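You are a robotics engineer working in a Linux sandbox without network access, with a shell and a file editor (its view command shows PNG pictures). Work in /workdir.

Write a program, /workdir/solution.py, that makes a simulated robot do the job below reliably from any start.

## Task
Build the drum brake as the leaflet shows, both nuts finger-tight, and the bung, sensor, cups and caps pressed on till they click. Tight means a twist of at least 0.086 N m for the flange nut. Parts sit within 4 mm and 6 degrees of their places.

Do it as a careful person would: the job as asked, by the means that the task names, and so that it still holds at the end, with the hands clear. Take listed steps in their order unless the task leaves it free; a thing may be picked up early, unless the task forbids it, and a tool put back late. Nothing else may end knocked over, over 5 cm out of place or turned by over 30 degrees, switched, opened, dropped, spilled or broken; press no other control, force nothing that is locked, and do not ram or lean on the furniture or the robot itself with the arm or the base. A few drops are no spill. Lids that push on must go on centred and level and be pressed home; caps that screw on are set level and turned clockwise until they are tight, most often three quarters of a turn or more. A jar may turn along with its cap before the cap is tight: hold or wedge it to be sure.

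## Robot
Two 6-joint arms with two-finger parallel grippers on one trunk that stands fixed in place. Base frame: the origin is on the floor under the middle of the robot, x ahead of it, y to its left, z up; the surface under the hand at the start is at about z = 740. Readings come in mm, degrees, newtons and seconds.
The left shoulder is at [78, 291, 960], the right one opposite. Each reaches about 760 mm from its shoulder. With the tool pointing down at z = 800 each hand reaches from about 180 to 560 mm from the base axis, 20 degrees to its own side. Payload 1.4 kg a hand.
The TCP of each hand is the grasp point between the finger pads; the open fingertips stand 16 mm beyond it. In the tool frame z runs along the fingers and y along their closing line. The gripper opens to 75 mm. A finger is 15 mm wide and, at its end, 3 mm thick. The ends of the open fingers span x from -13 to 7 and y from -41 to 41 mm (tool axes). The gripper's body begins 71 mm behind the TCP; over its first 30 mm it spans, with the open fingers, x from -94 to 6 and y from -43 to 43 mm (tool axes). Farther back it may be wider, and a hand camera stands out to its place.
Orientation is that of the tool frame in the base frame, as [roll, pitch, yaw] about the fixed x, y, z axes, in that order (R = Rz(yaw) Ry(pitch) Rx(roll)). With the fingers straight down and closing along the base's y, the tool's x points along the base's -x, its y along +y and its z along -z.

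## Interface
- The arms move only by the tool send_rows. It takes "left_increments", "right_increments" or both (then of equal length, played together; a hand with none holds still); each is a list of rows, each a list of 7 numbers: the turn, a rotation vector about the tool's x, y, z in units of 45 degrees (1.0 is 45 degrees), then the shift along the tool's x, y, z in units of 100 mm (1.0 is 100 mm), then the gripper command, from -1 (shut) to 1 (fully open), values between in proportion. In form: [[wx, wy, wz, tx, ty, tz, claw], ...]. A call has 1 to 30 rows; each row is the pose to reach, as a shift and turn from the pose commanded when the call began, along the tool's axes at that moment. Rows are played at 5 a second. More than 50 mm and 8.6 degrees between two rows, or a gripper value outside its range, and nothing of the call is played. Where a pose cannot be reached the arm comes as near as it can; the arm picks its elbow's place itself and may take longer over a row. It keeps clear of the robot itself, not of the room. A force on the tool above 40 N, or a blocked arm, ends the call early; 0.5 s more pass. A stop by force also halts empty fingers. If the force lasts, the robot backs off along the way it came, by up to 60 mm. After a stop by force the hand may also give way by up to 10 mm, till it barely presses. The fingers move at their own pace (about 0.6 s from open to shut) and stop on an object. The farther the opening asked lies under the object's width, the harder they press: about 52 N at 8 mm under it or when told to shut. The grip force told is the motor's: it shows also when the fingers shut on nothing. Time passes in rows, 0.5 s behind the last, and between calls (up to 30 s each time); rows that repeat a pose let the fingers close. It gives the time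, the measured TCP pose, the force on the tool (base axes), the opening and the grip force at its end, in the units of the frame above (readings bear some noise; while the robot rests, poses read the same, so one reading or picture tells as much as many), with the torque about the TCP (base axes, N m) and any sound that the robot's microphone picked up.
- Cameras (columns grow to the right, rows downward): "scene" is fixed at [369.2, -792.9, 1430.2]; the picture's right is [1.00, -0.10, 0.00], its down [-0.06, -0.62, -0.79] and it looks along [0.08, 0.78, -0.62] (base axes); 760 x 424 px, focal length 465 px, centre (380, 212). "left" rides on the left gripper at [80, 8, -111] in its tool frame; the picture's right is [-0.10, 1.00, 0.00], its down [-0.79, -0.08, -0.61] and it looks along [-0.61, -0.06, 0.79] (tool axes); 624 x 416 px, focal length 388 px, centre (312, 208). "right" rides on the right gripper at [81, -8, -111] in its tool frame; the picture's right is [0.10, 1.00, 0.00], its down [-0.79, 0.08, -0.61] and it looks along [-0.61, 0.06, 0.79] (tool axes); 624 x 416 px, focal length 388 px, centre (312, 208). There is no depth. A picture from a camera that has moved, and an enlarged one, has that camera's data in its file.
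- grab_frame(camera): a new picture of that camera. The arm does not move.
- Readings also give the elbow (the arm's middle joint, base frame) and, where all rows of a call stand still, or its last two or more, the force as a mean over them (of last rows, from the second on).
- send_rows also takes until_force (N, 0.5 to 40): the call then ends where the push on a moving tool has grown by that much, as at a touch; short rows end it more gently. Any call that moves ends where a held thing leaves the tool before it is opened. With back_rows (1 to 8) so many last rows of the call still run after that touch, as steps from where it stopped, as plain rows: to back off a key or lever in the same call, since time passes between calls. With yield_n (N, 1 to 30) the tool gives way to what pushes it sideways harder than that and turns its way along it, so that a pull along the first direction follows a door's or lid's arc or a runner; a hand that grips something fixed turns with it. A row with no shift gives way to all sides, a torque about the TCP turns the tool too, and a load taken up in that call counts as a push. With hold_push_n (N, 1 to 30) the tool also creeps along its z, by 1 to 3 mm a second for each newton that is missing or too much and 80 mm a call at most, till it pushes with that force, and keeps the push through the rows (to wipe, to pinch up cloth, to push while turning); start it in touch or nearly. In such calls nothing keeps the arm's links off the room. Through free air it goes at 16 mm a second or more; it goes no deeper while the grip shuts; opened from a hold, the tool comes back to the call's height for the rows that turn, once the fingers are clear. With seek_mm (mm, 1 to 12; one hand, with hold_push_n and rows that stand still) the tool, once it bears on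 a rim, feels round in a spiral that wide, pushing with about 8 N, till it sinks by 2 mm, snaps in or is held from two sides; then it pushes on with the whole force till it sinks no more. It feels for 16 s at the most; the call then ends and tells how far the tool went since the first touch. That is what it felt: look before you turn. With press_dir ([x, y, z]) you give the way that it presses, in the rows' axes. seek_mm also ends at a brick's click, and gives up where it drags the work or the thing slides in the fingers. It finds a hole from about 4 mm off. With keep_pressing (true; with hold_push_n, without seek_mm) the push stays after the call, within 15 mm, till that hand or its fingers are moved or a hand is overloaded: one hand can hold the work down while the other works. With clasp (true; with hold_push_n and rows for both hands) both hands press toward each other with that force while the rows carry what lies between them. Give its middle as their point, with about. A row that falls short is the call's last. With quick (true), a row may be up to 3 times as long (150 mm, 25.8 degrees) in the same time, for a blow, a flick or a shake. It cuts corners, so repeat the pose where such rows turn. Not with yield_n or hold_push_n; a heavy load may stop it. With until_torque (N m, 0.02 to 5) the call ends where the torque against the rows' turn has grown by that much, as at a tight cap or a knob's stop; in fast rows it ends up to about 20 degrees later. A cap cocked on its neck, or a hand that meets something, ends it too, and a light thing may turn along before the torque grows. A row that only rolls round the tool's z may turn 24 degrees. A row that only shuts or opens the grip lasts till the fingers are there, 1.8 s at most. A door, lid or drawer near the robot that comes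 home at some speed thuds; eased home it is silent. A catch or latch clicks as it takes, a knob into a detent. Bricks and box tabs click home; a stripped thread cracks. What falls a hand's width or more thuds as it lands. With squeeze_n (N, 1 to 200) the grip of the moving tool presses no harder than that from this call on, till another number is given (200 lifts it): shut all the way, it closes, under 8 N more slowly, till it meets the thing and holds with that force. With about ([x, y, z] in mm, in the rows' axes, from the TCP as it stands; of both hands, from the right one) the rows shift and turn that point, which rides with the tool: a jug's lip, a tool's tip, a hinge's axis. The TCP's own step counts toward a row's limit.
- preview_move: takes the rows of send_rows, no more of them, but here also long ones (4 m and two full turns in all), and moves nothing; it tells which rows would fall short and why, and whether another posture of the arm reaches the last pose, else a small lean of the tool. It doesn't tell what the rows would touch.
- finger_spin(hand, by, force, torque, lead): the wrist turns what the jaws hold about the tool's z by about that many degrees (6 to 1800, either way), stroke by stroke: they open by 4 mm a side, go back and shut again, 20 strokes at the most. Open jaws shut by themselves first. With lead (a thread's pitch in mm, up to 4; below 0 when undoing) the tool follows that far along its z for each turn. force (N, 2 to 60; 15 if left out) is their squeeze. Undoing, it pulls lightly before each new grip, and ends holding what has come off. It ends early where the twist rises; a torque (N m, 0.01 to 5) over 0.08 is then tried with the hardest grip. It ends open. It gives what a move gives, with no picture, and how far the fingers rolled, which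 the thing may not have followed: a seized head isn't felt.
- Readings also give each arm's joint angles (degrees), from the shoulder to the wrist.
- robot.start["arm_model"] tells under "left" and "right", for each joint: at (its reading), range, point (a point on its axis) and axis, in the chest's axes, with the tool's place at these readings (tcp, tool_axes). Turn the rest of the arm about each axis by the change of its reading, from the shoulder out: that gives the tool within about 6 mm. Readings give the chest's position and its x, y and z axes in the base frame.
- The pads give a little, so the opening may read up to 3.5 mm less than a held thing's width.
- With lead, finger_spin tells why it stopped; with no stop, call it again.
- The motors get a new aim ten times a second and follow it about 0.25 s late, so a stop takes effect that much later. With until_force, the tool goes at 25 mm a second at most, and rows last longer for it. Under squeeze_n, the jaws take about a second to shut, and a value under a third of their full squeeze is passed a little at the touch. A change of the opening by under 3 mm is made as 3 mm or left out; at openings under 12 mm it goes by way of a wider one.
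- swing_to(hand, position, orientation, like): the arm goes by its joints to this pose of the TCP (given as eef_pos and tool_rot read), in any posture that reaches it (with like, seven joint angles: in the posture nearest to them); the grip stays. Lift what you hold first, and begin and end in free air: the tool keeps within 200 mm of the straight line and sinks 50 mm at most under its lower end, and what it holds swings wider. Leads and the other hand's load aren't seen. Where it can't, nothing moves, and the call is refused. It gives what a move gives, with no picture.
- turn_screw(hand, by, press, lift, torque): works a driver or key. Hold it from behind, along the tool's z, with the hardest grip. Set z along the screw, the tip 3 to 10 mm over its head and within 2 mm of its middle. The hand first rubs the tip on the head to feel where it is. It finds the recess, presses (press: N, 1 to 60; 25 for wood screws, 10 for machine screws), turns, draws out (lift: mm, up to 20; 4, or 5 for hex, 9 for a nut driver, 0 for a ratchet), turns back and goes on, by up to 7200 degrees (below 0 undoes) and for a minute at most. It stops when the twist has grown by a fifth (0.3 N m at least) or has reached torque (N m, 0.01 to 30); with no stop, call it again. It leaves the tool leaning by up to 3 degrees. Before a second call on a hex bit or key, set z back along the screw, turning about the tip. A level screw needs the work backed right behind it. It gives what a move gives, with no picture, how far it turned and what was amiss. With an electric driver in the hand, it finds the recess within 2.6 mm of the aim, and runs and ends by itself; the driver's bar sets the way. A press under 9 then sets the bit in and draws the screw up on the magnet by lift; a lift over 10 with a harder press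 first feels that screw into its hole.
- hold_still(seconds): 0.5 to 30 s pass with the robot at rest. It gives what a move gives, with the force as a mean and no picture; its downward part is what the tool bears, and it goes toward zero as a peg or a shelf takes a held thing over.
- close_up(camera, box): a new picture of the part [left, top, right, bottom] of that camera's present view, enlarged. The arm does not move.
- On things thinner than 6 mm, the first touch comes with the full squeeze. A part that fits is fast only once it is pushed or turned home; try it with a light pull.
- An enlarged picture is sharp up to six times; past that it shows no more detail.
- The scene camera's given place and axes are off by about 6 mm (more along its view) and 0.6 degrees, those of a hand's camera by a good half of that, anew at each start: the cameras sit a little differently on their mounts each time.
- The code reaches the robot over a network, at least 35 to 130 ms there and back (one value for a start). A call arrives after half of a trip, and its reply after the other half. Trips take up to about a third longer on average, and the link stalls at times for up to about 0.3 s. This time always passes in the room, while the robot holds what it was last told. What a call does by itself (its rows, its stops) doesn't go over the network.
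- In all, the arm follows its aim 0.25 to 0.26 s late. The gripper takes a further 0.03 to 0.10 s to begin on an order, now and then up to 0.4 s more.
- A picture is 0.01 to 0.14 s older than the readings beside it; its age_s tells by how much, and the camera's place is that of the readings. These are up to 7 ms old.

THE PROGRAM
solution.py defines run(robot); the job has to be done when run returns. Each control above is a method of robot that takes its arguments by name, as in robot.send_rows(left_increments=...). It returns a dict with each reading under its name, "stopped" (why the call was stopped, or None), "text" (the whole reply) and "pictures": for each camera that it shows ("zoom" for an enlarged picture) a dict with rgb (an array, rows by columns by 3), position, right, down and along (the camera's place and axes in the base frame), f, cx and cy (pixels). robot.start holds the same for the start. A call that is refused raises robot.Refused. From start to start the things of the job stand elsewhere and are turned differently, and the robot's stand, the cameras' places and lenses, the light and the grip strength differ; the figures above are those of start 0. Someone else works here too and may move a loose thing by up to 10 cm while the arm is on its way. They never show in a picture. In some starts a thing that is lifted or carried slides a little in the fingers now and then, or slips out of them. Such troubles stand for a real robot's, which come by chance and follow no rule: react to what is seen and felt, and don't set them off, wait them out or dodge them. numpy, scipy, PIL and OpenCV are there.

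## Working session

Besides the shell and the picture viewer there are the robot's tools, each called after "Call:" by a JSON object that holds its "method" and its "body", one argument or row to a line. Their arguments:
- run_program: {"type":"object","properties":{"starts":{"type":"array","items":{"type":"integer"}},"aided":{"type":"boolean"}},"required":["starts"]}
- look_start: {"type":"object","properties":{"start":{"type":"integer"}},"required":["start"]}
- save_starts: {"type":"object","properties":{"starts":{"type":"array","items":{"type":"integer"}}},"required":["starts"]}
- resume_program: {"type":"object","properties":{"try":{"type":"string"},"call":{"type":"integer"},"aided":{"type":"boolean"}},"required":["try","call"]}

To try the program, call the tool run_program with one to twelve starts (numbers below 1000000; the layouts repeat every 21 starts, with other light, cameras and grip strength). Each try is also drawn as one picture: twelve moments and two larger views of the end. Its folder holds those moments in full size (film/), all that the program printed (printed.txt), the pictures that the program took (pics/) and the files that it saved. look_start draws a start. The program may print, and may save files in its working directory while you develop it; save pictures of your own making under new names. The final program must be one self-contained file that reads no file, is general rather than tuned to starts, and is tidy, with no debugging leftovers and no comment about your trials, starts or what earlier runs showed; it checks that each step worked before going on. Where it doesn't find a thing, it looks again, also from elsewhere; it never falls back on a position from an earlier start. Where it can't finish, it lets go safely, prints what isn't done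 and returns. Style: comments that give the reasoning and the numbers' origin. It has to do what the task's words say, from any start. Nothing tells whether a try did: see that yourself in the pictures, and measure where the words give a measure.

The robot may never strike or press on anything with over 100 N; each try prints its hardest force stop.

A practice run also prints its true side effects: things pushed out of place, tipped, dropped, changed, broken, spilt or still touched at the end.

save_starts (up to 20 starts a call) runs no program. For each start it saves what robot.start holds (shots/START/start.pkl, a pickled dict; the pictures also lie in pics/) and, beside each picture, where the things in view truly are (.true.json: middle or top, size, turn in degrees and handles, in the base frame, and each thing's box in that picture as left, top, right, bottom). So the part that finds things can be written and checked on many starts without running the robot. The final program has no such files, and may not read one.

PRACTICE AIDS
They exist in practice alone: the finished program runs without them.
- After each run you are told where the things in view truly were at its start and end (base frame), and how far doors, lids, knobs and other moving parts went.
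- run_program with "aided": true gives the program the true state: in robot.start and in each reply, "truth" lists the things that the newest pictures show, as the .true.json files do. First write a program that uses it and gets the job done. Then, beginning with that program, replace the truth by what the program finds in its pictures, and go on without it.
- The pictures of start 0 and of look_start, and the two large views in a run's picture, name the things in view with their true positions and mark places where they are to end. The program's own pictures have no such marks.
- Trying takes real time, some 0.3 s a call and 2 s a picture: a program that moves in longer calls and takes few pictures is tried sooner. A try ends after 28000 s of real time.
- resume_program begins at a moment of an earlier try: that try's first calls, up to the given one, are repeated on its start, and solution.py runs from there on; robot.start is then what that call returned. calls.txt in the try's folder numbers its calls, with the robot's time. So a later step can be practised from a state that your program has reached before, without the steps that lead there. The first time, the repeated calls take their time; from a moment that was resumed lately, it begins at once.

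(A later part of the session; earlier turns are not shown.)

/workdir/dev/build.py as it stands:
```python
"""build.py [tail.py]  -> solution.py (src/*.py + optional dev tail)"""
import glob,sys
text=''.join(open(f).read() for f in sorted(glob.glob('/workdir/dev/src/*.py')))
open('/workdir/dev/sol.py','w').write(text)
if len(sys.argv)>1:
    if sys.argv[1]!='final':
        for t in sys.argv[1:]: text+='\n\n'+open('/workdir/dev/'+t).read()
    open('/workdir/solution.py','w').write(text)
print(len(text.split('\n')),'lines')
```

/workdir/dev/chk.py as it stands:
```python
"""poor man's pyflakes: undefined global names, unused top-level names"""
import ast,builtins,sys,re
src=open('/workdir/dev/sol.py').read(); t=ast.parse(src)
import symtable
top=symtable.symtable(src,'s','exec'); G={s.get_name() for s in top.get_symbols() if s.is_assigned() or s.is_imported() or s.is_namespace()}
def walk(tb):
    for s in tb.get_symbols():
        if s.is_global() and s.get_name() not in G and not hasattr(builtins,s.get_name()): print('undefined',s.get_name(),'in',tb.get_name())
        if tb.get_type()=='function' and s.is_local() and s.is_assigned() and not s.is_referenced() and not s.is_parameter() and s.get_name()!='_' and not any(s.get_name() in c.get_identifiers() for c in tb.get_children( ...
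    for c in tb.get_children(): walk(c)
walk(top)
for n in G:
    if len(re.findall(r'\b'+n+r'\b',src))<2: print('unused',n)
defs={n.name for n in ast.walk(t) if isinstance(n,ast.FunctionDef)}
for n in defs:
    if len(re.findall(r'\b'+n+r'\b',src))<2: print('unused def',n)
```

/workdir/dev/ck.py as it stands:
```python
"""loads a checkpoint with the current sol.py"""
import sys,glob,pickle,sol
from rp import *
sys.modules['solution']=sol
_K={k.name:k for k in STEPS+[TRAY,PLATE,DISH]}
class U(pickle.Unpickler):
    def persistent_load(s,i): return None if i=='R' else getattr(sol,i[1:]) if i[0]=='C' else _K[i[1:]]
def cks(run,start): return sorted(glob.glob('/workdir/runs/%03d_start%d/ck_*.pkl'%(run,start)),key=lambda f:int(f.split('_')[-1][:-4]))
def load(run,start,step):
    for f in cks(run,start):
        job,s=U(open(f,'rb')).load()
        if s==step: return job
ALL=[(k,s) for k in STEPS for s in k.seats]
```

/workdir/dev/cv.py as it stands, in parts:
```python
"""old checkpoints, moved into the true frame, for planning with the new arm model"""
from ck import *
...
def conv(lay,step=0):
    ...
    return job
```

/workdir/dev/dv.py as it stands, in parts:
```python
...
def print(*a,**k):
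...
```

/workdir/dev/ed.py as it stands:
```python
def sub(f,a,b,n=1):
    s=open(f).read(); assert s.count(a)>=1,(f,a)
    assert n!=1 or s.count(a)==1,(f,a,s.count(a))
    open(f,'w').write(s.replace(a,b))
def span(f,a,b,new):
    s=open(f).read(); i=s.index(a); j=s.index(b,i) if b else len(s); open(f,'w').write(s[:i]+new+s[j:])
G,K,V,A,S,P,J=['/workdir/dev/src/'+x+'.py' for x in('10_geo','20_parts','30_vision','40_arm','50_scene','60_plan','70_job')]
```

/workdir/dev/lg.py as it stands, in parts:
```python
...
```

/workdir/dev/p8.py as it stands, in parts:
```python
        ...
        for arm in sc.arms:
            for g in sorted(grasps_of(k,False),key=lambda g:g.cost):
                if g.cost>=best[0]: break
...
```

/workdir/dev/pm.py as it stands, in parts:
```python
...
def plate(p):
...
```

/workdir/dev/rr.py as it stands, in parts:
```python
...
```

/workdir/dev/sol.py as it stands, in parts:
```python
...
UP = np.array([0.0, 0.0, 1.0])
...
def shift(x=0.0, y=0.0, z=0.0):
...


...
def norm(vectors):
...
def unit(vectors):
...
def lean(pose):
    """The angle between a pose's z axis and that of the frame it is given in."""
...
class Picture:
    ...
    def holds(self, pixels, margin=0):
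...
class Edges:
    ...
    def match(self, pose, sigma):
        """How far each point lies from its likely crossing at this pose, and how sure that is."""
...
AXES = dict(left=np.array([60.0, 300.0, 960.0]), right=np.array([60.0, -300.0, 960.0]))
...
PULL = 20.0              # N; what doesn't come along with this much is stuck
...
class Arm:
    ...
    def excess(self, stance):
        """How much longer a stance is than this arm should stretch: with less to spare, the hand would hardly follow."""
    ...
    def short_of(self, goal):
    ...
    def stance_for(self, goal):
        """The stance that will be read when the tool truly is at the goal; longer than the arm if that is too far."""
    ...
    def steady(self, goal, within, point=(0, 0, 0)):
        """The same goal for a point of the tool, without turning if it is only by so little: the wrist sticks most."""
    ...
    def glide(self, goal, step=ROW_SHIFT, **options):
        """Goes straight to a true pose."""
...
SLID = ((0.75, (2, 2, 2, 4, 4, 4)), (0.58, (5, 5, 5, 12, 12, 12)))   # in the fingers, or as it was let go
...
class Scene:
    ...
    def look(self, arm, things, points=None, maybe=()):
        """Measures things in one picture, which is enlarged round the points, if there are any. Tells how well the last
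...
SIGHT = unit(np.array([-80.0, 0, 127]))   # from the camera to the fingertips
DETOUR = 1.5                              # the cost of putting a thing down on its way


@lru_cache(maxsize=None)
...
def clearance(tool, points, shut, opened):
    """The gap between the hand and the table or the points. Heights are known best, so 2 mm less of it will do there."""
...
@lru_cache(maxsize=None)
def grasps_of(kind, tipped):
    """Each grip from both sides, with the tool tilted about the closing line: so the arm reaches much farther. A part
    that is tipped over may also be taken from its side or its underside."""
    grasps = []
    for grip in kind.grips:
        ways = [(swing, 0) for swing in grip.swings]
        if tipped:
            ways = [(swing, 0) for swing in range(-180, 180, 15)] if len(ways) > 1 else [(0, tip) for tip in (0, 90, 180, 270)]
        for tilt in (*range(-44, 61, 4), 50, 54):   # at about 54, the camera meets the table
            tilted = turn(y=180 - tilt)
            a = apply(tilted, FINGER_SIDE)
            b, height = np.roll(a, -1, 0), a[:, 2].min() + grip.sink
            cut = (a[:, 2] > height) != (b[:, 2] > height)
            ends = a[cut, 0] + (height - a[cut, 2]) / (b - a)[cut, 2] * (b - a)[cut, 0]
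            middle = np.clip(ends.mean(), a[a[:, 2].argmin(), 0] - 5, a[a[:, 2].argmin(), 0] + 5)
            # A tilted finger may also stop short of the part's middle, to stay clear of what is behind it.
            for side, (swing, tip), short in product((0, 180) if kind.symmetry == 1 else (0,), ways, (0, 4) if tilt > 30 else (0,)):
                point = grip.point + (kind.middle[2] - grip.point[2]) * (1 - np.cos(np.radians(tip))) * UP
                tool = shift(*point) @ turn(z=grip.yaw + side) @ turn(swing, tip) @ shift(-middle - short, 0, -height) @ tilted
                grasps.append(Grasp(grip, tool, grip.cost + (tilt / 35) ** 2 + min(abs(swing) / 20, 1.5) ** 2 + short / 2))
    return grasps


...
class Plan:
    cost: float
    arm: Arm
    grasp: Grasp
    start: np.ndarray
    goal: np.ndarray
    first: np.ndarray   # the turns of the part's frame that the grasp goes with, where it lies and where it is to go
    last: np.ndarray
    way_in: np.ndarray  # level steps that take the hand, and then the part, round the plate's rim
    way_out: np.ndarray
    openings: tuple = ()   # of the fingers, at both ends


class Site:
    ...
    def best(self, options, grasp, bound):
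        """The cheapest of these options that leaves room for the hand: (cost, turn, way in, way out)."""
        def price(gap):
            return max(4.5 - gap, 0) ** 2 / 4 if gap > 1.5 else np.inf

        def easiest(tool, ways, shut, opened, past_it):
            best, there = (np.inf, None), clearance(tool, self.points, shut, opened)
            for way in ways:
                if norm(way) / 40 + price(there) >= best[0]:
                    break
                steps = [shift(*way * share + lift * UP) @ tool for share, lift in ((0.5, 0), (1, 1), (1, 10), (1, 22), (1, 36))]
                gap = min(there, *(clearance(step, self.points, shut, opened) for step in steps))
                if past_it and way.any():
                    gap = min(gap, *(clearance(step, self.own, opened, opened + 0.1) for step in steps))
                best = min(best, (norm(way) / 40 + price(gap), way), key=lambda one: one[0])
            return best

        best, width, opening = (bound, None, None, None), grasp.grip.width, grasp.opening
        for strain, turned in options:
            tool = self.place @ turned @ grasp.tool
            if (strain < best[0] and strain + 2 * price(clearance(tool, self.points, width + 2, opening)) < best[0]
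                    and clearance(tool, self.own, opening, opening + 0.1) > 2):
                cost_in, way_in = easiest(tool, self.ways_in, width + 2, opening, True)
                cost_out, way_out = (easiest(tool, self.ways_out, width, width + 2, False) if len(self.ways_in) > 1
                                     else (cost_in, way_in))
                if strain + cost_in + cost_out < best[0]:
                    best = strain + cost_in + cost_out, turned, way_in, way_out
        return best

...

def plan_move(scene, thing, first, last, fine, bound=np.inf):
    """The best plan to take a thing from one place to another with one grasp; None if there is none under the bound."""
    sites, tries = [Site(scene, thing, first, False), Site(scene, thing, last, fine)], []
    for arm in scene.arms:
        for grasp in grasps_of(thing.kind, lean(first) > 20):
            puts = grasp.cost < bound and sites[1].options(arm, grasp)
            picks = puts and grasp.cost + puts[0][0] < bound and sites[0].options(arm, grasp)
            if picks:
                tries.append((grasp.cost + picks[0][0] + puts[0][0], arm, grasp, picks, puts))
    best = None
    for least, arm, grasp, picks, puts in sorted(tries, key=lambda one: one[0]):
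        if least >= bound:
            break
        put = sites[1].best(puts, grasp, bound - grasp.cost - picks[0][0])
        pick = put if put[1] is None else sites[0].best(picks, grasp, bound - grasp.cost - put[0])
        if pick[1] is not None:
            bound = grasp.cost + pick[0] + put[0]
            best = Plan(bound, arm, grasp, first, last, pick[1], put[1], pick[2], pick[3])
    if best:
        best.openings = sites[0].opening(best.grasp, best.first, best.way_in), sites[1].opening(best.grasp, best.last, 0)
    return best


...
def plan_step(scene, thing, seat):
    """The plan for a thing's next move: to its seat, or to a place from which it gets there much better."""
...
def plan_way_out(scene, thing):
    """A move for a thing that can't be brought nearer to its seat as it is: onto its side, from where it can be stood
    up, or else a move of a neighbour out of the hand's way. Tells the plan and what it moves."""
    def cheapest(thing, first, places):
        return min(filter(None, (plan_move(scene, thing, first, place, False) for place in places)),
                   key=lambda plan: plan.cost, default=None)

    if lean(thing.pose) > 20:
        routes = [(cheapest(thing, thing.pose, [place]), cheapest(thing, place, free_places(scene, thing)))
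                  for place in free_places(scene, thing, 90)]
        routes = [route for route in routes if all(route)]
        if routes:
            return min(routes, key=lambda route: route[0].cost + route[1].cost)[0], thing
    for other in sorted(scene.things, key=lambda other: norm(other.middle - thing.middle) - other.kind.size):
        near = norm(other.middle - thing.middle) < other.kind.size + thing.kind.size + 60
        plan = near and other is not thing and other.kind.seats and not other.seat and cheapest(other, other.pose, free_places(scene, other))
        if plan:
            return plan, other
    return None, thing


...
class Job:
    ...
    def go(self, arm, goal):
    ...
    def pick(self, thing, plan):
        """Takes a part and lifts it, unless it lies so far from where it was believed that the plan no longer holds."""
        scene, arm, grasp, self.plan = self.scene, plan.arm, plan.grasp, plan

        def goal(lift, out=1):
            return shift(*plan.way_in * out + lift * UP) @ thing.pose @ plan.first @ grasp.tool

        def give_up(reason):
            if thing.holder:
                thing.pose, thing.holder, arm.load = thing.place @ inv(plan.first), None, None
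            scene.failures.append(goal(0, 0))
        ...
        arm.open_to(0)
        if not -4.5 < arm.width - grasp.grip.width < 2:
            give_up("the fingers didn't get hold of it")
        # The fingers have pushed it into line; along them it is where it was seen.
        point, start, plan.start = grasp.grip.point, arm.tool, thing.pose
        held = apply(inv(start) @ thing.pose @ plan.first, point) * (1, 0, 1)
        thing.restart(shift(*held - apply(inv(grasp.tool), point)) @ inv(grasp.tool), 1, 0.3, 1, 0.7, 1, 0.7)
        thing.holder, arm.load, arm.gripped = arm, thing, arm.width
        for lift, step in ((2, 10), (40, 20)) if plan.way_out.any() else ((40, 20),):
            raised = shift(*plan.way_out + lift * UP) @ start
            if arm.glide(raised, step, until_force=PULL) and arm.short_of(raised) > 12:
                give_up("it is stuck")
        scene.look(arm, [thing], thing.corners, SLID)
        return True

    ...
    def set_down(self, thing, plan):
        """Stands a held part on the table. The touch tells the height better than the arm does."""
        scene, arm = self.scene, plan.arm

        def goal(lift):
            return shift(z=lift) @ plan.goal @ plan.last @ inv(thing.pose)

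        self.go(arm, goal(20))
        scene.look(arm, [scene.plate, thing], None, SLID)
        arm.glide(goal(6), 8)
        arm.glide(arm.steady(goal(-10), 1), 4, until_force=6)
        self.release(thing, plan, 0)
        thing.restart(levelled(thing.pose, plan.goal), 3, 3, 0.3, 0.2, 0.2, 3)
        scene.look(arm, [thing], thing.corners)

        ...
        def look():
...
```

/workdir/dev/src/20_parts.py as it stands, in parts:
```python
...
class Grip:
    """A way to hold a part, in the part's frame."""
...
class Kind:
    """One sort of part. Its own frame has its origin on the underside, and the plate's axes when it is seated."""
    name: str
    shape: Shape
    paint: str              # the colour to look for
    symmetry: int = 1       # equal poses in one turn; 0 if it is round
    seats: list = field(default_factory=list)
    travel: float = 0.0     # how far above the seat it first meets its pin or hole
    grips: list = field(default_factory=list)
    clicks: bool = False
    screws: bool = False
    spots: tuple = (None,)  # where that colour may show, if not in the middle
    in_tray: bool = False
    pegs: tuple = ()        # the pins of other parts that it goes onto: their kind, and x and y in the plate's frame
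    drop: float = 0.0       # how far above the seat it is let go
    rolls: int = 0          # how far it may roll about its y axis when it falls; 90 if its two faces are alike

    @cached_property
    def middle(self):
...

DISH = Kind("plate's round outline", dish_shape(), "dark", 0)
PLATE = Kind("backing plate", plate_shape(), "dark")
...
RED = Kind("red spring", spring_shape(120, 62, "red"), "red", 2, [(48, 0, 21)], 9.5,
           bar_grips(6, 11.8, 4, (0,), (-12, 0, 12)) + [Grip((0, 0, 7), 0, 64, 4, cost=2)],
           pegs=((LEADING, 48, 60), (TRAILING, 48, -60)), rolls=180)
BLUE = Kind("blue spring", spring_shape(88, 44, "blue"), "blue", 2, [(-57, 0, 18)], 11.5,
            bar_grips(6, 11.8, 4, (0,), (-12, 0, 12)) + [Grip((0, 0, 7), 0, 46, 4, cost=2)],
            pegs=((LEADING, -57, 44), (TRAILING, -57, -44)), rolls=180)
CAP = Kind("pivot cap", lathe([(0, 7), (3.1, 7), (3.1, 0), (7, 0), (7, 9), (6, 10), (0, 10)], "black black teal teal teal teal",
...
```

```bash
cd /workdir/dev; cp -r src src_bak41; python3 - <<'E'
from ed import *
sub(K,"""    grips: list = field(default_factory=list)
""","""    grips: list = field(default_factory=list)
    tows: list = field(default_factory=list)   # grips that do only for sliding it over the table
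""")
sub(K,"""DISH = Kind(""","""def eye_grips(span):
    return [Grip((0, span / 2, 1.1), yaw, 13, 1.5) for yaw in range(0, 360, 15)]


DISH = Kind(""")
sub(K,"[Grip((0, 0, 7), 0, 64, 4, cost=2)],\n","[Grip((0, 0, 7), 0, 64, 4, cost=2)], eye_grips(120),\n")
sub(K,"[Grip((0, 0, 7), 0, 46, 4, cost=2)],\n","[Grip((0, 0, 7), 0, 46, 4, cost=2)], eye_grips(88),\n")
sub(P,"def grasps_of(kind, tipped):","def grasps_of(kind, tipped, towed):")
sub(P,"    for grip in kind.grips:\n","    for grip in kind.tows if towed else kind.grips:\n")
sub(P,"def plan_move(scene, thing, first, last, fine, bound=np.inf):","def plan_move(scene, thing, first, last, fine, bound=np.inf, towed=False):")
sub(P,"grasps_of(thing.kind, lean(first) > 20):","grasps_of(thing.kind, lean(first) > 20, towed):")
sub(P,"""    \"\"\"A move for a thing that can't be brought nearer to its seat as it is: onto its side, from where it can be stood
    up, or else a move of a neighbour out of the hand's way. Tells the plan and what it moves.\"\"\"
    def cheapest(thing, first, places):
        return min(filter(None, (plan_move(scene, thing, first, place, False) for place in places)),
                   key=lambda plan: plan.cost, default=None)

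""","""    \"\"\"A move for a thing that can't be brought nearer to its seat as it is: a tow into reach, a turn onto its side, from
    where it can be stood up, or else a move of a neighbour out of the hand's way. Tells the plan and what it moves.\"\"\"
    def cheapest(thing, first, places, towed=False):
        return min(filter(None, (plan_move(scene, thing, first, place, False, towed=towed) for place in places)),
                   key=lambda plan: plan.cost, default=None)

    inward = min(((axis - thing.middle) * (1, 1, 0) for axis in AXES.values()), key=norm)
    plan = norm(inward) > 620 and cheapest(thing, thing.pose, [shift(*TOW * unit(inward)) @ thing.pose], True)
    if plan:
        return plan, thing
""")
sub(P,"""DETOUR = 1.5                              # the cost of putting a thing down on its way
""","""DETOUR = 1.5                              # the cost of putting a thing down on its way
TOW = 40.0                                # how far a thing is drawn at a time
""")
E
sed -i 's/grasps_of(k,False)/grasps_of(k,False,False)/' p8.py
python3 build.py; cat > q2.py <<'E'
from cv import *
for lay in (16,1):
  for off in (None,0,-3,-5):
    job=conv(lay,0); sc=job.scene; P=sc.plate.pose
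    if off is not None: sc.arms[1].offset[3]=off
    for k,seat in ALL[:16]:
        t=[t for t in sc.things if t.kind is k and not t.seat][0]; t.pose=P@shift(*seat); t.seat=seat
    t=[t for t in sc.things if t.kind is RED][0]
    line=''
    for i in range(3):
        t0=time.time(); p=plan_step(sc,t,P@shift(*RED.seats[0]))
        how='step'
        if not p: p,o=plan_way_out(sc,t); how='out '+o.kind.name
        if not p: line+=' NONE'; break
        line+=' | %s %s w%.0f tilt %.0f c%.1f ex %.0f to %s %.0fs'%(how,p.arm.side,p.grasp.grip.width,180-lean(p.grasp.tool),p.cost,p.arm.excess(p.arm.stance_for(p.start@p.first@p.grasp.tool)),p.goal[:2,3].round(),time.time()-t0)
        if how=='step': break
        o.pose=p.goal
    print(lay,off,line)
E
python3 q2.py
```

```text
2100 lines
16 None  NONE
16 0  NONE
16 -3  NONE
16 -5  NONE
1 None  | step right w64 tilt 52 c11.3 ex 5 to [ 360. -100.] 5s
1 0  | step right w64 tilt 52 c10.3 ex 2 to [ 360. -100.] 5s
1 -3  | out blue spring right w46 tilt 48 c4.0 ex -34 to [340.   0.] 6s NONE
1 -5  | out blue spring right w46 tilt 50 c4.3 ex -23 to [340.   0.] 5s NONE
```

```bash
cd /workdir/dev; python3 - <<'E'
from ed import *
sub(K,"yaw, 13, 1.5) for yaw","yaw, 13, 1.3) for yaw")
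sub(P,"clearance(tool, self.own, opening, opening + 0.1) > 2)","clearance(tool, self.own, opening, opening + 0.1) > 1.5)")
E
python3 build.py; python3 q2.py
```

```text
2100 lines
16 None  | out red spring right w13 tilt 50 c9.5 ex -26 to [ 720. -255.] 5s | step right w64 tilt 52 c10.3 ex -21 to [360.   0.] 4s
16 0  | out red spring right w13 tilt 52 c9.7 ex -26 to [ 720. -255.] 5s | step right w64 tilt 52 c10.4 ex -15 to [360.   0.] 4s
16 -3  | out red spring right w13 tilt 52 c11.2 ex -6 to [ 720. -255.] 5s | step right w64 tilt 52 c12.0 ex 6 to [360.   0.] 5s
16 -5  NONE
1 None  | step right w64 tilt 52 c11.3 ex 5 to [ 360. -100.] 5s
1 0  | step right w64 tilt 52 c10.3 ex 2 to [ 360. -100.] 5s
1 -3  | out blue spring right w46 tilt 48 c4.0 ex -34 to [340.   0.] 6s NONE
1 -5  | out blue spring right w46 tilt 50 c4.3 ex -23 to [340.   0.] 5s NONE
```

```bash
cd /workdir/dev; python3 - <<'E'
from ed import *
sub(J,'''        """Takes a part and lifts it, unless it lies so far from where it was believed that the plan no longer holds."""''',
'''        """Takes a part and lifts it, unless it lies so far from where it was believed that the plan no longer holds.
        A part that is only to be towed stays on the table."""''')
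sub(J,'''        for lift, step in ((2, 10), (40, 20)) if plan.way_out.any() else ((40, 20),):
            raised = shift(*plan.way_out + lift * UP) @ start
            if arm.glide(raised, step, until_force=PULL) and arm.short_of(raised) > 12:
                give_up("it is stuck")
        scene.look(arm, [thing], thing.corners, SLID)
''','''        for lift, step in [(2, 10)] * int(plan.way_out.any()) + [(40, 20)] * (not plan.towed):
            raised = shift(*plan.way_out + lift * UP) @ start
            if arm.glide(raised, step, until_force=PULL) and arm.short_of(raised) > 12:
                give_up("it is stuck")
        scene.look(arm, [thing], thing.corners, SLID)
''')
sub(J,'''        self.go(arm, goal(20))
        scene.look(arm, [scene.plate, thing], None, SLID)
        arm.glide(goal(6), 8)
        arm.glide(arm.steady(goal(-10), 1), 4, until_force=6)
        self.release''','''        if not plan.towed:
            self.go(arm, goal(20))
            scene.look(arm, [scene.plate, thing], None, SLID)
            arm.glide(goal(6), 8)
            arm.glide(arm.steady(goal(-10), 1), 4, until_force=6)
        self.release''')
sub(P,'''    openings: tuple = ()   # of the fingers, at both ends
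''','''    openings: tuple = ()   # of the fingers, at both ends
    towed: bool = False
''')
sub(P,'''    if plan:
        return plan, thing
''','''    if plan:
        return replace(plan, way_out=TOW * unit(inward), towed=True), thing
''')
E
python3 chk.py | tail; python3 lg.py 36 29 3 -v | cut -c1-200 | head -120
```

```text
unused local middle in views
unused local arm in confirm
unused local with_tray in lose
unused local some in hand_pieces
unused local steps in opening
unused local points in sits
unused local done in open_steps
unused def __add__
unused def __len__
unused def __radd__
===== 3 wheel cylinder
plan wheel cylinder [392.2 197.3 740.0] 150 0 left cost 3.6 lean 23 w26 in 0 out 0 (array([-0.1, -23.2, 58.0]), array([17.4, -15.6, 107.7])) (46, 46)
121 travel l by [-59.4 175.4 -0.1] miss [-1.3 1.2 1.7] 0.6 f[-0.2 0.9 0.3] w46.1
 see wheel cyli q0.75 moved [0.5 -0.7 -1.6 -0.0 -0.1 -0.3]
123 glide l by [2.0 -10.7 -35.5] miss [-0.2 0.8 -0.3] 0.3 f[-0.1 0.3 1.4] w46.1
 see wheel cyli q0.74
125 glide l by [0.4 -0.1 -23.9] miss [1.4 -1.1 -1.4] 0.1 f[0.7 0.2 1.3] w46.1 {'until_force': 9.0}
126 glide l by [-1.1 0.9 0.7] miss [-0.4 -0.8 -1.4] 0.3 f[0.5 1.4 -0.5] w46.1
127 glide l by [0.1 0.6 1.0] miss [-0.6 0.2 -0.6] 0.1 f[1.4 0.2 -0.4] w46.1
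128 glide l by [0.4 0.2 0.8] miss [0.0 0.0 -0.6] 0.1 f[0.5 -0.1 -1.6] w46.1
129 glide l by [0.1 0.0 0.5] miss [0.6 -0.2 0.6] 0.1 f[-0.3 -0.5 -1.1] w46.1
130 send l [392.7 200.6 774.1] r57 tw-0.01 f[0.5 -0.5 -0.5] w25.1
PRINT 131 wheel cylinder: it has slipped out of the fingers
132 travel l by [-17.8 1.0 106.9] miss [-0.1 -0.2 0.8] 0.6 f[-2.6 -0.3 0.0] w0.0
 see backing pl q0.73 moved [-3.4 -0.5 -1.5 0.1 0.4 -0.3]
FOUND wheel cylinder [397.3 194.6 757.0] 148 0 score 0.67
135 travel l by [-2.5 34.5 -31.9] miss [-1.5 -0.3 -1.2] 0.6 f[2.4 0.7 -0.4] w0.0
 see backing pl q0.00
 see wheel cyli q0.70 moved [2.2 -1.8 0.1 0.1 0.6 -0.2]
 OFF [-204.0 159.4 -28.2 -0.1 -0.3 -32.0]
137 travel l by [-16.2 -63.2 0.0] miss [0.0 0.3 0.5] 0.1 f[0.0 0.0 0.9] w0.0
 see backing pl q0.00
 see wheel cyli q0.72 moved [1.5 -0.3 0.6 -0.3 0.5 0.3]
 OFF [-204.2 159.2 -28.2 -0.0 -0.5 -31.7]
CONFIRM wheel cylinder True [397.9 193.6 756.9] 148 0
LOOKED for wheel cylinder True calls 7 cpu 27
plan wheel cylinder [398.0 193.5 739.9] 148 0 left cost 3.5 lean 23 w26 in 0 out 0 (array([-0.5, -23.4, 55.9]), array([17.4, -15.6, 107.8])) (46, 46)
139 travel l by [43.3 34.3 -44.0] miss [-0.9 -0.2 1.7] 0.7 f[0.6 0.3 1.0] w46.5
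 see wheel cyli q0.75 moved [-0.1 1.3 -0.3 -0.0 -0.1 -0.0]
141 glide l by [0.6 -7.3 -34.2] miss [-0.7 0.3 -1.9] 0.3 f[0.6 -0.4 0.8] w46.5
 see wheel cyli q0.75
143 glide l by [0.9 0.2 -21.6] miss [1.2 -0.1 -0.3] 0.2 f[-1.4 -0.1 1.2] w46.5 {'until_force': 9.0}
144 send l [397.8 197.7 774.4] r55 tw0.05 f[-1.2 -0.4 1.8] w25.1
PRINT 145 wheel cylinder: it has slipped out of the fingers
146 travel l by [-17.8 1.3 107.0] miss [0.2 -0.4 -0.6] 0.5 f[-2.4 0.4 -0.7] w0.0
 see backing pl q0.75 moved [-1.7 -0.0 -0.8 0.0 0.3 -0.0]
FOUND wheel cylinder [400.4 193.9 756.8] -33 1 score 0.64 rough
149 travel l by [-4.7 33.7 -30.4] miss [-1.9 -0.7 -1.3] 0.5 f[1.1 -0.3 -0.2] w0.0
 see backing pl q0.23
 see wheel cyli q0.72 moved [-3.6 2.1 4.1 -0.3 24.8 -0.7]
 OFF [-205.5 161.9 -26.3 6.3 23.1 -33.0]
151 travel l by [-16.0 -62.8 0.9] miss [0.4 -0.1 0.7] 0.6 f[-1.5 0.9 0.2] w0.0
 see backing pl q0.00
 see wheel cyli q0.65 moved [0.3 0.8 0.5 0.3 -0.1 0.9]
 OFF [-205.5 162.1 -26.1 6.7 22.8 -32.3]
CONFIRM wheel cylinder True [402.2 192.7 757.6] -33 24
LOOKED for wheel cylinder True calls 7 cpu 31
plan wheel cylinder [396.6 196.4 742.1] -33 24 left cost 2.9 lean 25 w26 in 0 out 0 (array([-17.1, -13.7, 61.1]), array([20.3, -14.6, 107.8])) (46, 46)
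153 travel l by [54.3 27.9 -43.9] miss [-0.6 -0.5 2.7] 0.6 f[0.2 -0.8 1.3] w45.6
 see wheel cyli q0.69 moved [-3.1 -0.7 -0.1 -0.3 0.1 -0.2]
155 glide l by [-8.7 -4.7 -35.3] miss [1.7 0.8 -2.6] 0.0 f[0.5 -0.2 1.2] w45.6
 see wheel cyli q0.69 moved [-0.1 1.1 -0.3 0.0 0.1 0.1]
157 glide l by [-1.8 0.2 -21.3] miss [-2.0 0.2 0.6] 0.1 f[0.9 0.9 -0.3] w45.6 {'until_force': 9.0}
158 glide l by [1.6 -0.2 -0.9] miss [1.2 -0.0 0.2] 0.2 f[-1.9 -0.3 0.5] w45.6
159 send l [406.0 192.4 774.0] r59 tw-0.00 f[-3.8 0.5 0.2] w25.1
160 glide l by [0.0 0.0 40.0] miss [2.1 0.7 -4.0] 0.5 f[-0.3 0.1 -3.4] w25.2 {'until_force': 20.0}
 see wheel cyli q0.78 moved [0.9 1.2 0.3 0.0 -0.1 0.2]
162 travel l by [188.8 -159.4 13.2] miss [-3.6 5.5 -5.7] 1.5 f[-4.6 1.1 -2.2] w25.2
 see backing pl q0.76 moved [4.7 -0.5 4.0 -0.6 -0.7 0.3]
 see wheel cyli q0.67
 OFF [-8.6 6.2 11.6 1.8 1.5 0.0]
164 glide l by [7.7 -5.2 -1.7] miss [0.5 0.5 1.4] 0.5 f[-4.0 1.6 -1.5] w25.2
 see backing pl q0.67 moved [-0.0 -1.8 1.2 -0.4 -0.1 -0.1]
 see wheel cyli q0.73
 OFF [0.5 2.6 10.2 0.8 0.1 -0.2]
166 wriggle l by [-0.6 -2.2 -9.2] miss [1.5 -1.0 1.7] 0.4 f[0.6 0.6 -0.6] w25.2
 see backing pl q0.62
 see wheel cyli q0.74
 OFF [1.3 -0.5 2.2 -0.1 0.1 0.2]
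168 glide l by [-1.3 0.5 -0.2] miss [0.8 -0.8 -0.2] 0.3 f[2.9 -1.0 -0.5] w25.2 {'until_force': 12}
169 wriggle l by [-0.9 0.9 -3.8] miss [0.2 -1.5 3.0] 0.6 f[-1.3 0.7 0.6] w25.2
 see backing pl q0.65 moved [-1.1 -1.0 -0.8 -0.1 0.2 -0.1]
 see wheel cyli q0.72
 OFF [1.5 -0.6 2.1 -0.7 -0.7 0.2]
171 wriggle l by [-1.1 0.2 -4.0] miss [1.0 -1.2 3.7] 1.0 f[3.0 2.5 4.6] w25.2
 see backing pl q0.64 moved [-0.6 -0.9 -0.2 -0.1 0.1 -0.1]
 see wheel cyli q0.74
 OFF [1.8 -0.7 2.1 -0.8 -0.5 0.0]
173 send l [598.4 33.6 802.8] r107 tw0.01 f[-4.1 1.9 -0.8] w25.2
174 wriggle l by [-1.4 0.1 -4.0] miss [1.3 -0.6 3.4] 0.4 f[-2.4 1.8 2.3] w25.2
 see backing pl q0.65
 see wheel cyli q0.74
 OFF [1.6 -0.6 2.2 -0.2 -0.1 -0.2]
 see backing pl q0.65
 see wheel cyli q0.74
 OFF [1.6 -0.6 2.2 -0.2 -0.1 -0.2]
177 send l [598.1 33.1 802.1] r107 tw-0.01 f[-3.5 0.7 0.8] w46.2
178 glide l by [0.0 0.0 45.0] miss [0.1 -1.1 -4.6] 0.2 f[-0.3 -0.4 -0.1] w46.2
 see backing pl q0.63
 see wheel cyli q0.72 moved [-0.3 0.3 1.3 0.2 2.1 0.0]
 OFF [1.3 -0.4 1.1 0.1 2.0 -0.2]
===== True [array([1.3, -0.4, 1.1, 0.1, 2.0, -0.2])]
#### ckpt call 179 step 4 t 424.5 cpu 145 rss 280
```

```bash
cd /workdir/dev; python3 rr.py 36 29 130 131 | cut -c1-400; python3 rr.py 36 29 144 145 | cut -c1-400; grep -h "PRINT" /workdir/runs/03[0-6]_start*/log.txt | sed 's/PRINT [0-9]* //' | sort | uniq -c | sort -rn | head -40; grep -c "slipped" /workdir/runs/03[0-6]_start*/log.txt | grep -v ":0"
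```

```text
--- 130 send_rows {}
[[ 0.  0.  0.  0.  0.  0. -1.]]
time_s: 285.3
left_eef_pos: [396.0, 204.1, 770.6]
left_tool_rot: [-165.7, -17.3, -125.5]
left_force: [0.5, -0.5, -0.5]
left_mean force: [0.6, -0.21, -0.78]
left_ft_torque: [-0.01, 0.02, -0.02]
left_width: 25.1
left_grasp_force: 58.3
left_joint angles: [-0.2, 37.4, 0.0, 113.4, 27.2, 67.8, 56.9]
left_elbow: [239.9, 301.1, 1169.9]
left joints allow a turn about the tool's z of: [180.0, -60.0]
--- 131 send_rows {'until_force': 20.0}
[[ -0.     0.    -0.     6.14  -4.59 -18.43  -1.  ]
 [ -0.     0.    -0.    12.27  -9.19 -36.87  -1.  ]
 [ -0.     0.    -0.    12.27  -9.19 -36.87  -1.  ]
 [ -0.     0.    -0.    12.27  -9.19 -36.87  -1.  ]
 [ -0.     0.    -0.    12.27  -9.19 -36.87  -1.  ]]
time_s: 286.7
left_eef_pos: [394.9, 202.8, 795.3]
left_tool_rot: [-165.6, -17.8, -125.6]
left_force: [0.0, -0.5, 0.1]
left_ft_torque: [-0.01, -0.01, -0.01]
left_width: 0.0
left_grasp_force: 39.5
left_joint angles: [-0.2, 33.6, 0.0, 112.8, 31.8, 67.3, 56.9]
left_elbow: [225.8, 300.1, 1179.9]
left joints allow a turn about the tool's z of: [180.0, -60.0]
stopped in row 2 (left hand): the held thing left the tool; the commanded pose is now the measured one
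--- 144 send_rows {}
[[ 0.  0.  0.  0.  0.  0. -1.]]
time_s: 339.6
left_eef_pos: [400.3, 201.5, 770.1]
left_tool_rot: [-165.3, -17.4, -127.9]
left_force: [-1.2, -0.4, 1.8]
left_mean force: [-0.42, -0.38, 1.58]
left_ft_torque: [0.12, 0.04, 0.04]
left_width: 25.1
left_grasp_force: 58.2
left_joint angles: [0.3, 38.8, 0.0, 110.9, 28.8, 67.4, 54.9]
left_elbow: [246.1, 299.0, 1166.0]
left joints allow a turn about the tool's z of: [180.0, -60.0]
--- 145 send_rows {'until_force': 20.0}
[[  0.    -0.     0.     6.09  -4.68 -18.41  -1.  ]
 [  0.    -0.     0.    12.18  -9.36 -36.82  -1.  ]
 [  0.    -0.     0.    12.18  -9.36 -36.82  -1.  ]
 [  0.    -0.     0.    12.18  -9.36 -36.82  -1.  ]
 [  0.    -0.     0.    12.18  -9.36 -36.82  -1.  ]]
time_s: 341.1
left_eef_pos: [399.6, 202.3, 794.5]
left_tool_rot: [-165.8, -17.0, -127.9]
left_force: [-0.1, 0.6, -0.5]
left_ft_torque: [0.0, -0.01, 0.0]
left_width: 0.0
left_grasp_force: 44.3
left_joint angles: [0.4, 34.9, 0.0, 110.2, 33.5, 68.0, 54.8]
left_elbow: [231.0, 299.1, 1176.0]
left joints allow a turn about the tool's z of: [180.0, -60.0]
stopped in row 2 (left hand): the held thing left the tool; the commanded pose is now the measured one
     16 The brake is built.
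     13 hold-down spring: there is no way to take it
      7 red spring: it isn't where it was seen
      4 flange nut: the fingers have ridden up on it
      3 red spring: there is no way to take it
      2 wheel cylinder: it has slipped out of the fingers
      2 trailing shoe: it has slipped out of the fingers
      2 spring cup: it isn't where it was seen
      2 flange nut: it isn't where it was seen
      2 ^^^^^
      1 wheel cylinder: it didn't stay on its seat
      1 trailing shoe: it isn't where it was seen
      1 strut: it isn't where it was seen
      1 strut: it has slipped out of the fingers
      1 sensor: it isn't where it was seen
      1 red spring: something is in the fingers' way
      1 pivot cap: it isn't where it was seen
      1 pawl: it isn't where it was seen
      1 hold-down spring: the fingers didn't get hold of it
      1 hold-down spring: it has slipped out of the fingers
      1 hold-down spring: it has slid too far in the fingers
      1 handbrake lever: it has slipped out of the fingers
      1 handbrake lever: it doesn't go onto its seat
      1 handbrake lever: it didn't stay on its seat
      1 flange nut: it has slipped out of the fingers
      1 failed 1 bung
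      1 cover plate: the fingers didn't get hold of it
      1 Stopped: the spring cup couldn't be fitted.
      1 Stopped: the red spring couldn't be fitted.
      1 Stopped: the hold-down spring couldn't be fitted.
      1 PRINT seek f[-3.3 -4.8  9.8] w15.5 {'hold_push_n': 8, 'seek_mm': 5} TEXT the right tool went since the first touch: [-0.3, 0.6, 0.5]
      1 Not fitted: spring cup, pawl, handbrake lever, strut, red spring, blue spring, pivot cap, pivot cap.
      1 Not fitted: red spring, blue spring, pivot cap, pivot cap.
      1 Not fitted: hold-down spring, spring cup, spring cup, pawl, handbrake lever, strut, red spring, blue spring, pivot cap, pivot cap.
/workdir/runs/030_start0/log.txt:1
/workdir/runs/031_start2/log.txt:1
/workdir/runs/035_start18/log.txt:1
/workdir/runs/035_start3/log.txt:1
/workdir/runs/036_start29/log.txt:3
/workdir/runs/036_start33/log.txt:1
```

```bash
cd /workdir/dev; cat > q3.py <<'E'
import glob,re,sys,numpy as np
np.set_printoptions(suppress=True,precision=1,linewidth=220,floatmode='fixed')
D={}
for r in sys.argv[1:]:
  for f in sorted(glob.glob('/workdir/runs/%03d_start*/log.txt'%int(r))):
    for l in open(f):
        m=re.match(r'===== (\d+) (.*)',l)
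        if m: step=(int(m[1]),m[2])
        m=re.match(r'===== True \[array\((.*)\)\]',l)
        if m: D.setdefault(step,[]).append(eval(m[1]))
for s in sorted(D):
    a=np.array(D[s]); print(s[0],s[1][:10].ljust(10),len(a),'z',np.percentile(a[:,2],[0,25,50,75,100]),'x',np.percentile(a[:,0],[0,50,100]),'y',np.percentile(a[:,1],[0,50,100]))
print(np.array(D[(3,'wheel cylinder')])[:,:5].T)
E
python3 q3.py 35 36
```

```text
0 sensor     15 z [0.1 0.2 0.2 0.3 0.4] x [0.3 0.5 0.7] y [-0.4 -0.3 -0.2]
1 bung       15 z [-0.4 -0.3 -0.2 -0.1  0.2] x [-0.1  0.1  0.3] y [-0.1  0.0  0.1]
2 anchor blo 15 z [0.3 0.6 0.7 0.7 0.9] x [-0.2  0.3  0.6] y [-0.4  0.2  0.5]
3 wheel cyli 15 z [-0.7 -0.6 -0.5 -0.5  1.1] x [-0.1  0.4  1.3] y [-0.5 -0.1  0.3]
4 leading sh 15 z [0.5 0.6 0.7 0.8 0.8] x [-0.3  0.3  0.8] y [-0.4  0.3  0.5]
5 trailing s 15 z [0.3 0.5 0.5 0.6 0.8] x [0.1 0.7 0.9] y [-0.5 -0.1  0.8]
6 cover plat 15 z [-0.1  0.8  0.9  0.9  1.3] x [-0.3  0.3  0.9] y [-0.4  0.2  0.9]
7 flange nut 15 z [0.3 0.4 0.4 0.5 0.8] x [0.0 0.2 0.3] y [-0.3 -0.1  0.2]
8 flange nut 15 z [0.3 0.4 0.5 0.8 1.1] x [-0.3  0.1  0.5] y [-0.3  0.0  0.7]
9 hold-down  15 z [-1.5 -1.2 -1.1 -0.3  0.0] x [-1.2 -0.3  0.7] y [-0.2  0.6  2.2]
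10 hold-down  14 z [-1.7 -1.1 -0.9 -0.4 -0.2] x [-1.4  0.4  1.4] y [-2.6 -0.7  0.1]
11 spring cup 14 z [-0.6  0.0  0.2  0.4  0.7] x [-0.1  0.0  0.2] y [-1.3 -0.3  0.3]
12 spring cup 14 z [-0.7 -0.4 -0.2  0.2  0.7] x [-0.2  0.1  0.6] y [-0.3 -0.1  1.5]
13 pawl       14 z [0.6 0.9 0.9 1.0 1.2] x [-0.4  0.2  0.6] y [-0.7  0.3  0.8]
14 handbrake  14 z [0.4 0.6 1.0 1.2 1.8] x [-1.3  0.4  0.9] y [-0.9 -0.2  1.5]
15 strut      14 z [-0.5 -0.3 -0.2 -0.0  0.2] x [0.4 1.6 2.2] y [-1.0  0.2  1.2]
16 red spring 13 z [-0.3  0.1  0.4  0.5  0.8] x [0.0 1.3 2.5] y [-1.2 -0.4  0.8]
17 blue sprin 13 z [0.2 0.4 0.5 0.6 0.7] x [-0.9  1.0  2.3] y [-2.0 -0.2  1.6]
18 pivot cap  13 z [-1.2 -0.1  0.0  0.1  0.2] x [0.5 1.6 2.8] y [-0.9  0.0  2.2]
19 pivot cap  13 z [-0.3 -0.2  0.2  0.4  0.6] x [-0.4  1.4  3.7] y [-1.8 -0.7  0.7]
[[ 0.2  0.7  0.9  0.3 -0.1  0.5  0.3  0.2  0.6  0.3  1.3  0.7  0.2  0.8  0.4]
 [-0.1 -0.1  0.1  0.3  0.2 -0.4 -0.1  0.0  0.3 -0.2 -0.4  0.1 -0.3 -0.5  0.1]
 [-0.6 -0.5 -0.5 -0.5 -0.5 -0.7 -0.5 -0.6 -0.5 -0.6  1.1 -0.4 -0.5 -0.6 -0.7]
 [ 0.6  0.2 -0.0  0.4  0.7  0.2  0.2 -0.2  0.5  0.3  0.1  0.5  0.9  0.4  0.4]
 [-1.7 -0.6 -1.7 -1.3 -0.5 -0.2 -0.9 -1.0 -0.8 -0.8  2.0 -1.2 -1.3 -0.9 -1.0]]
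```

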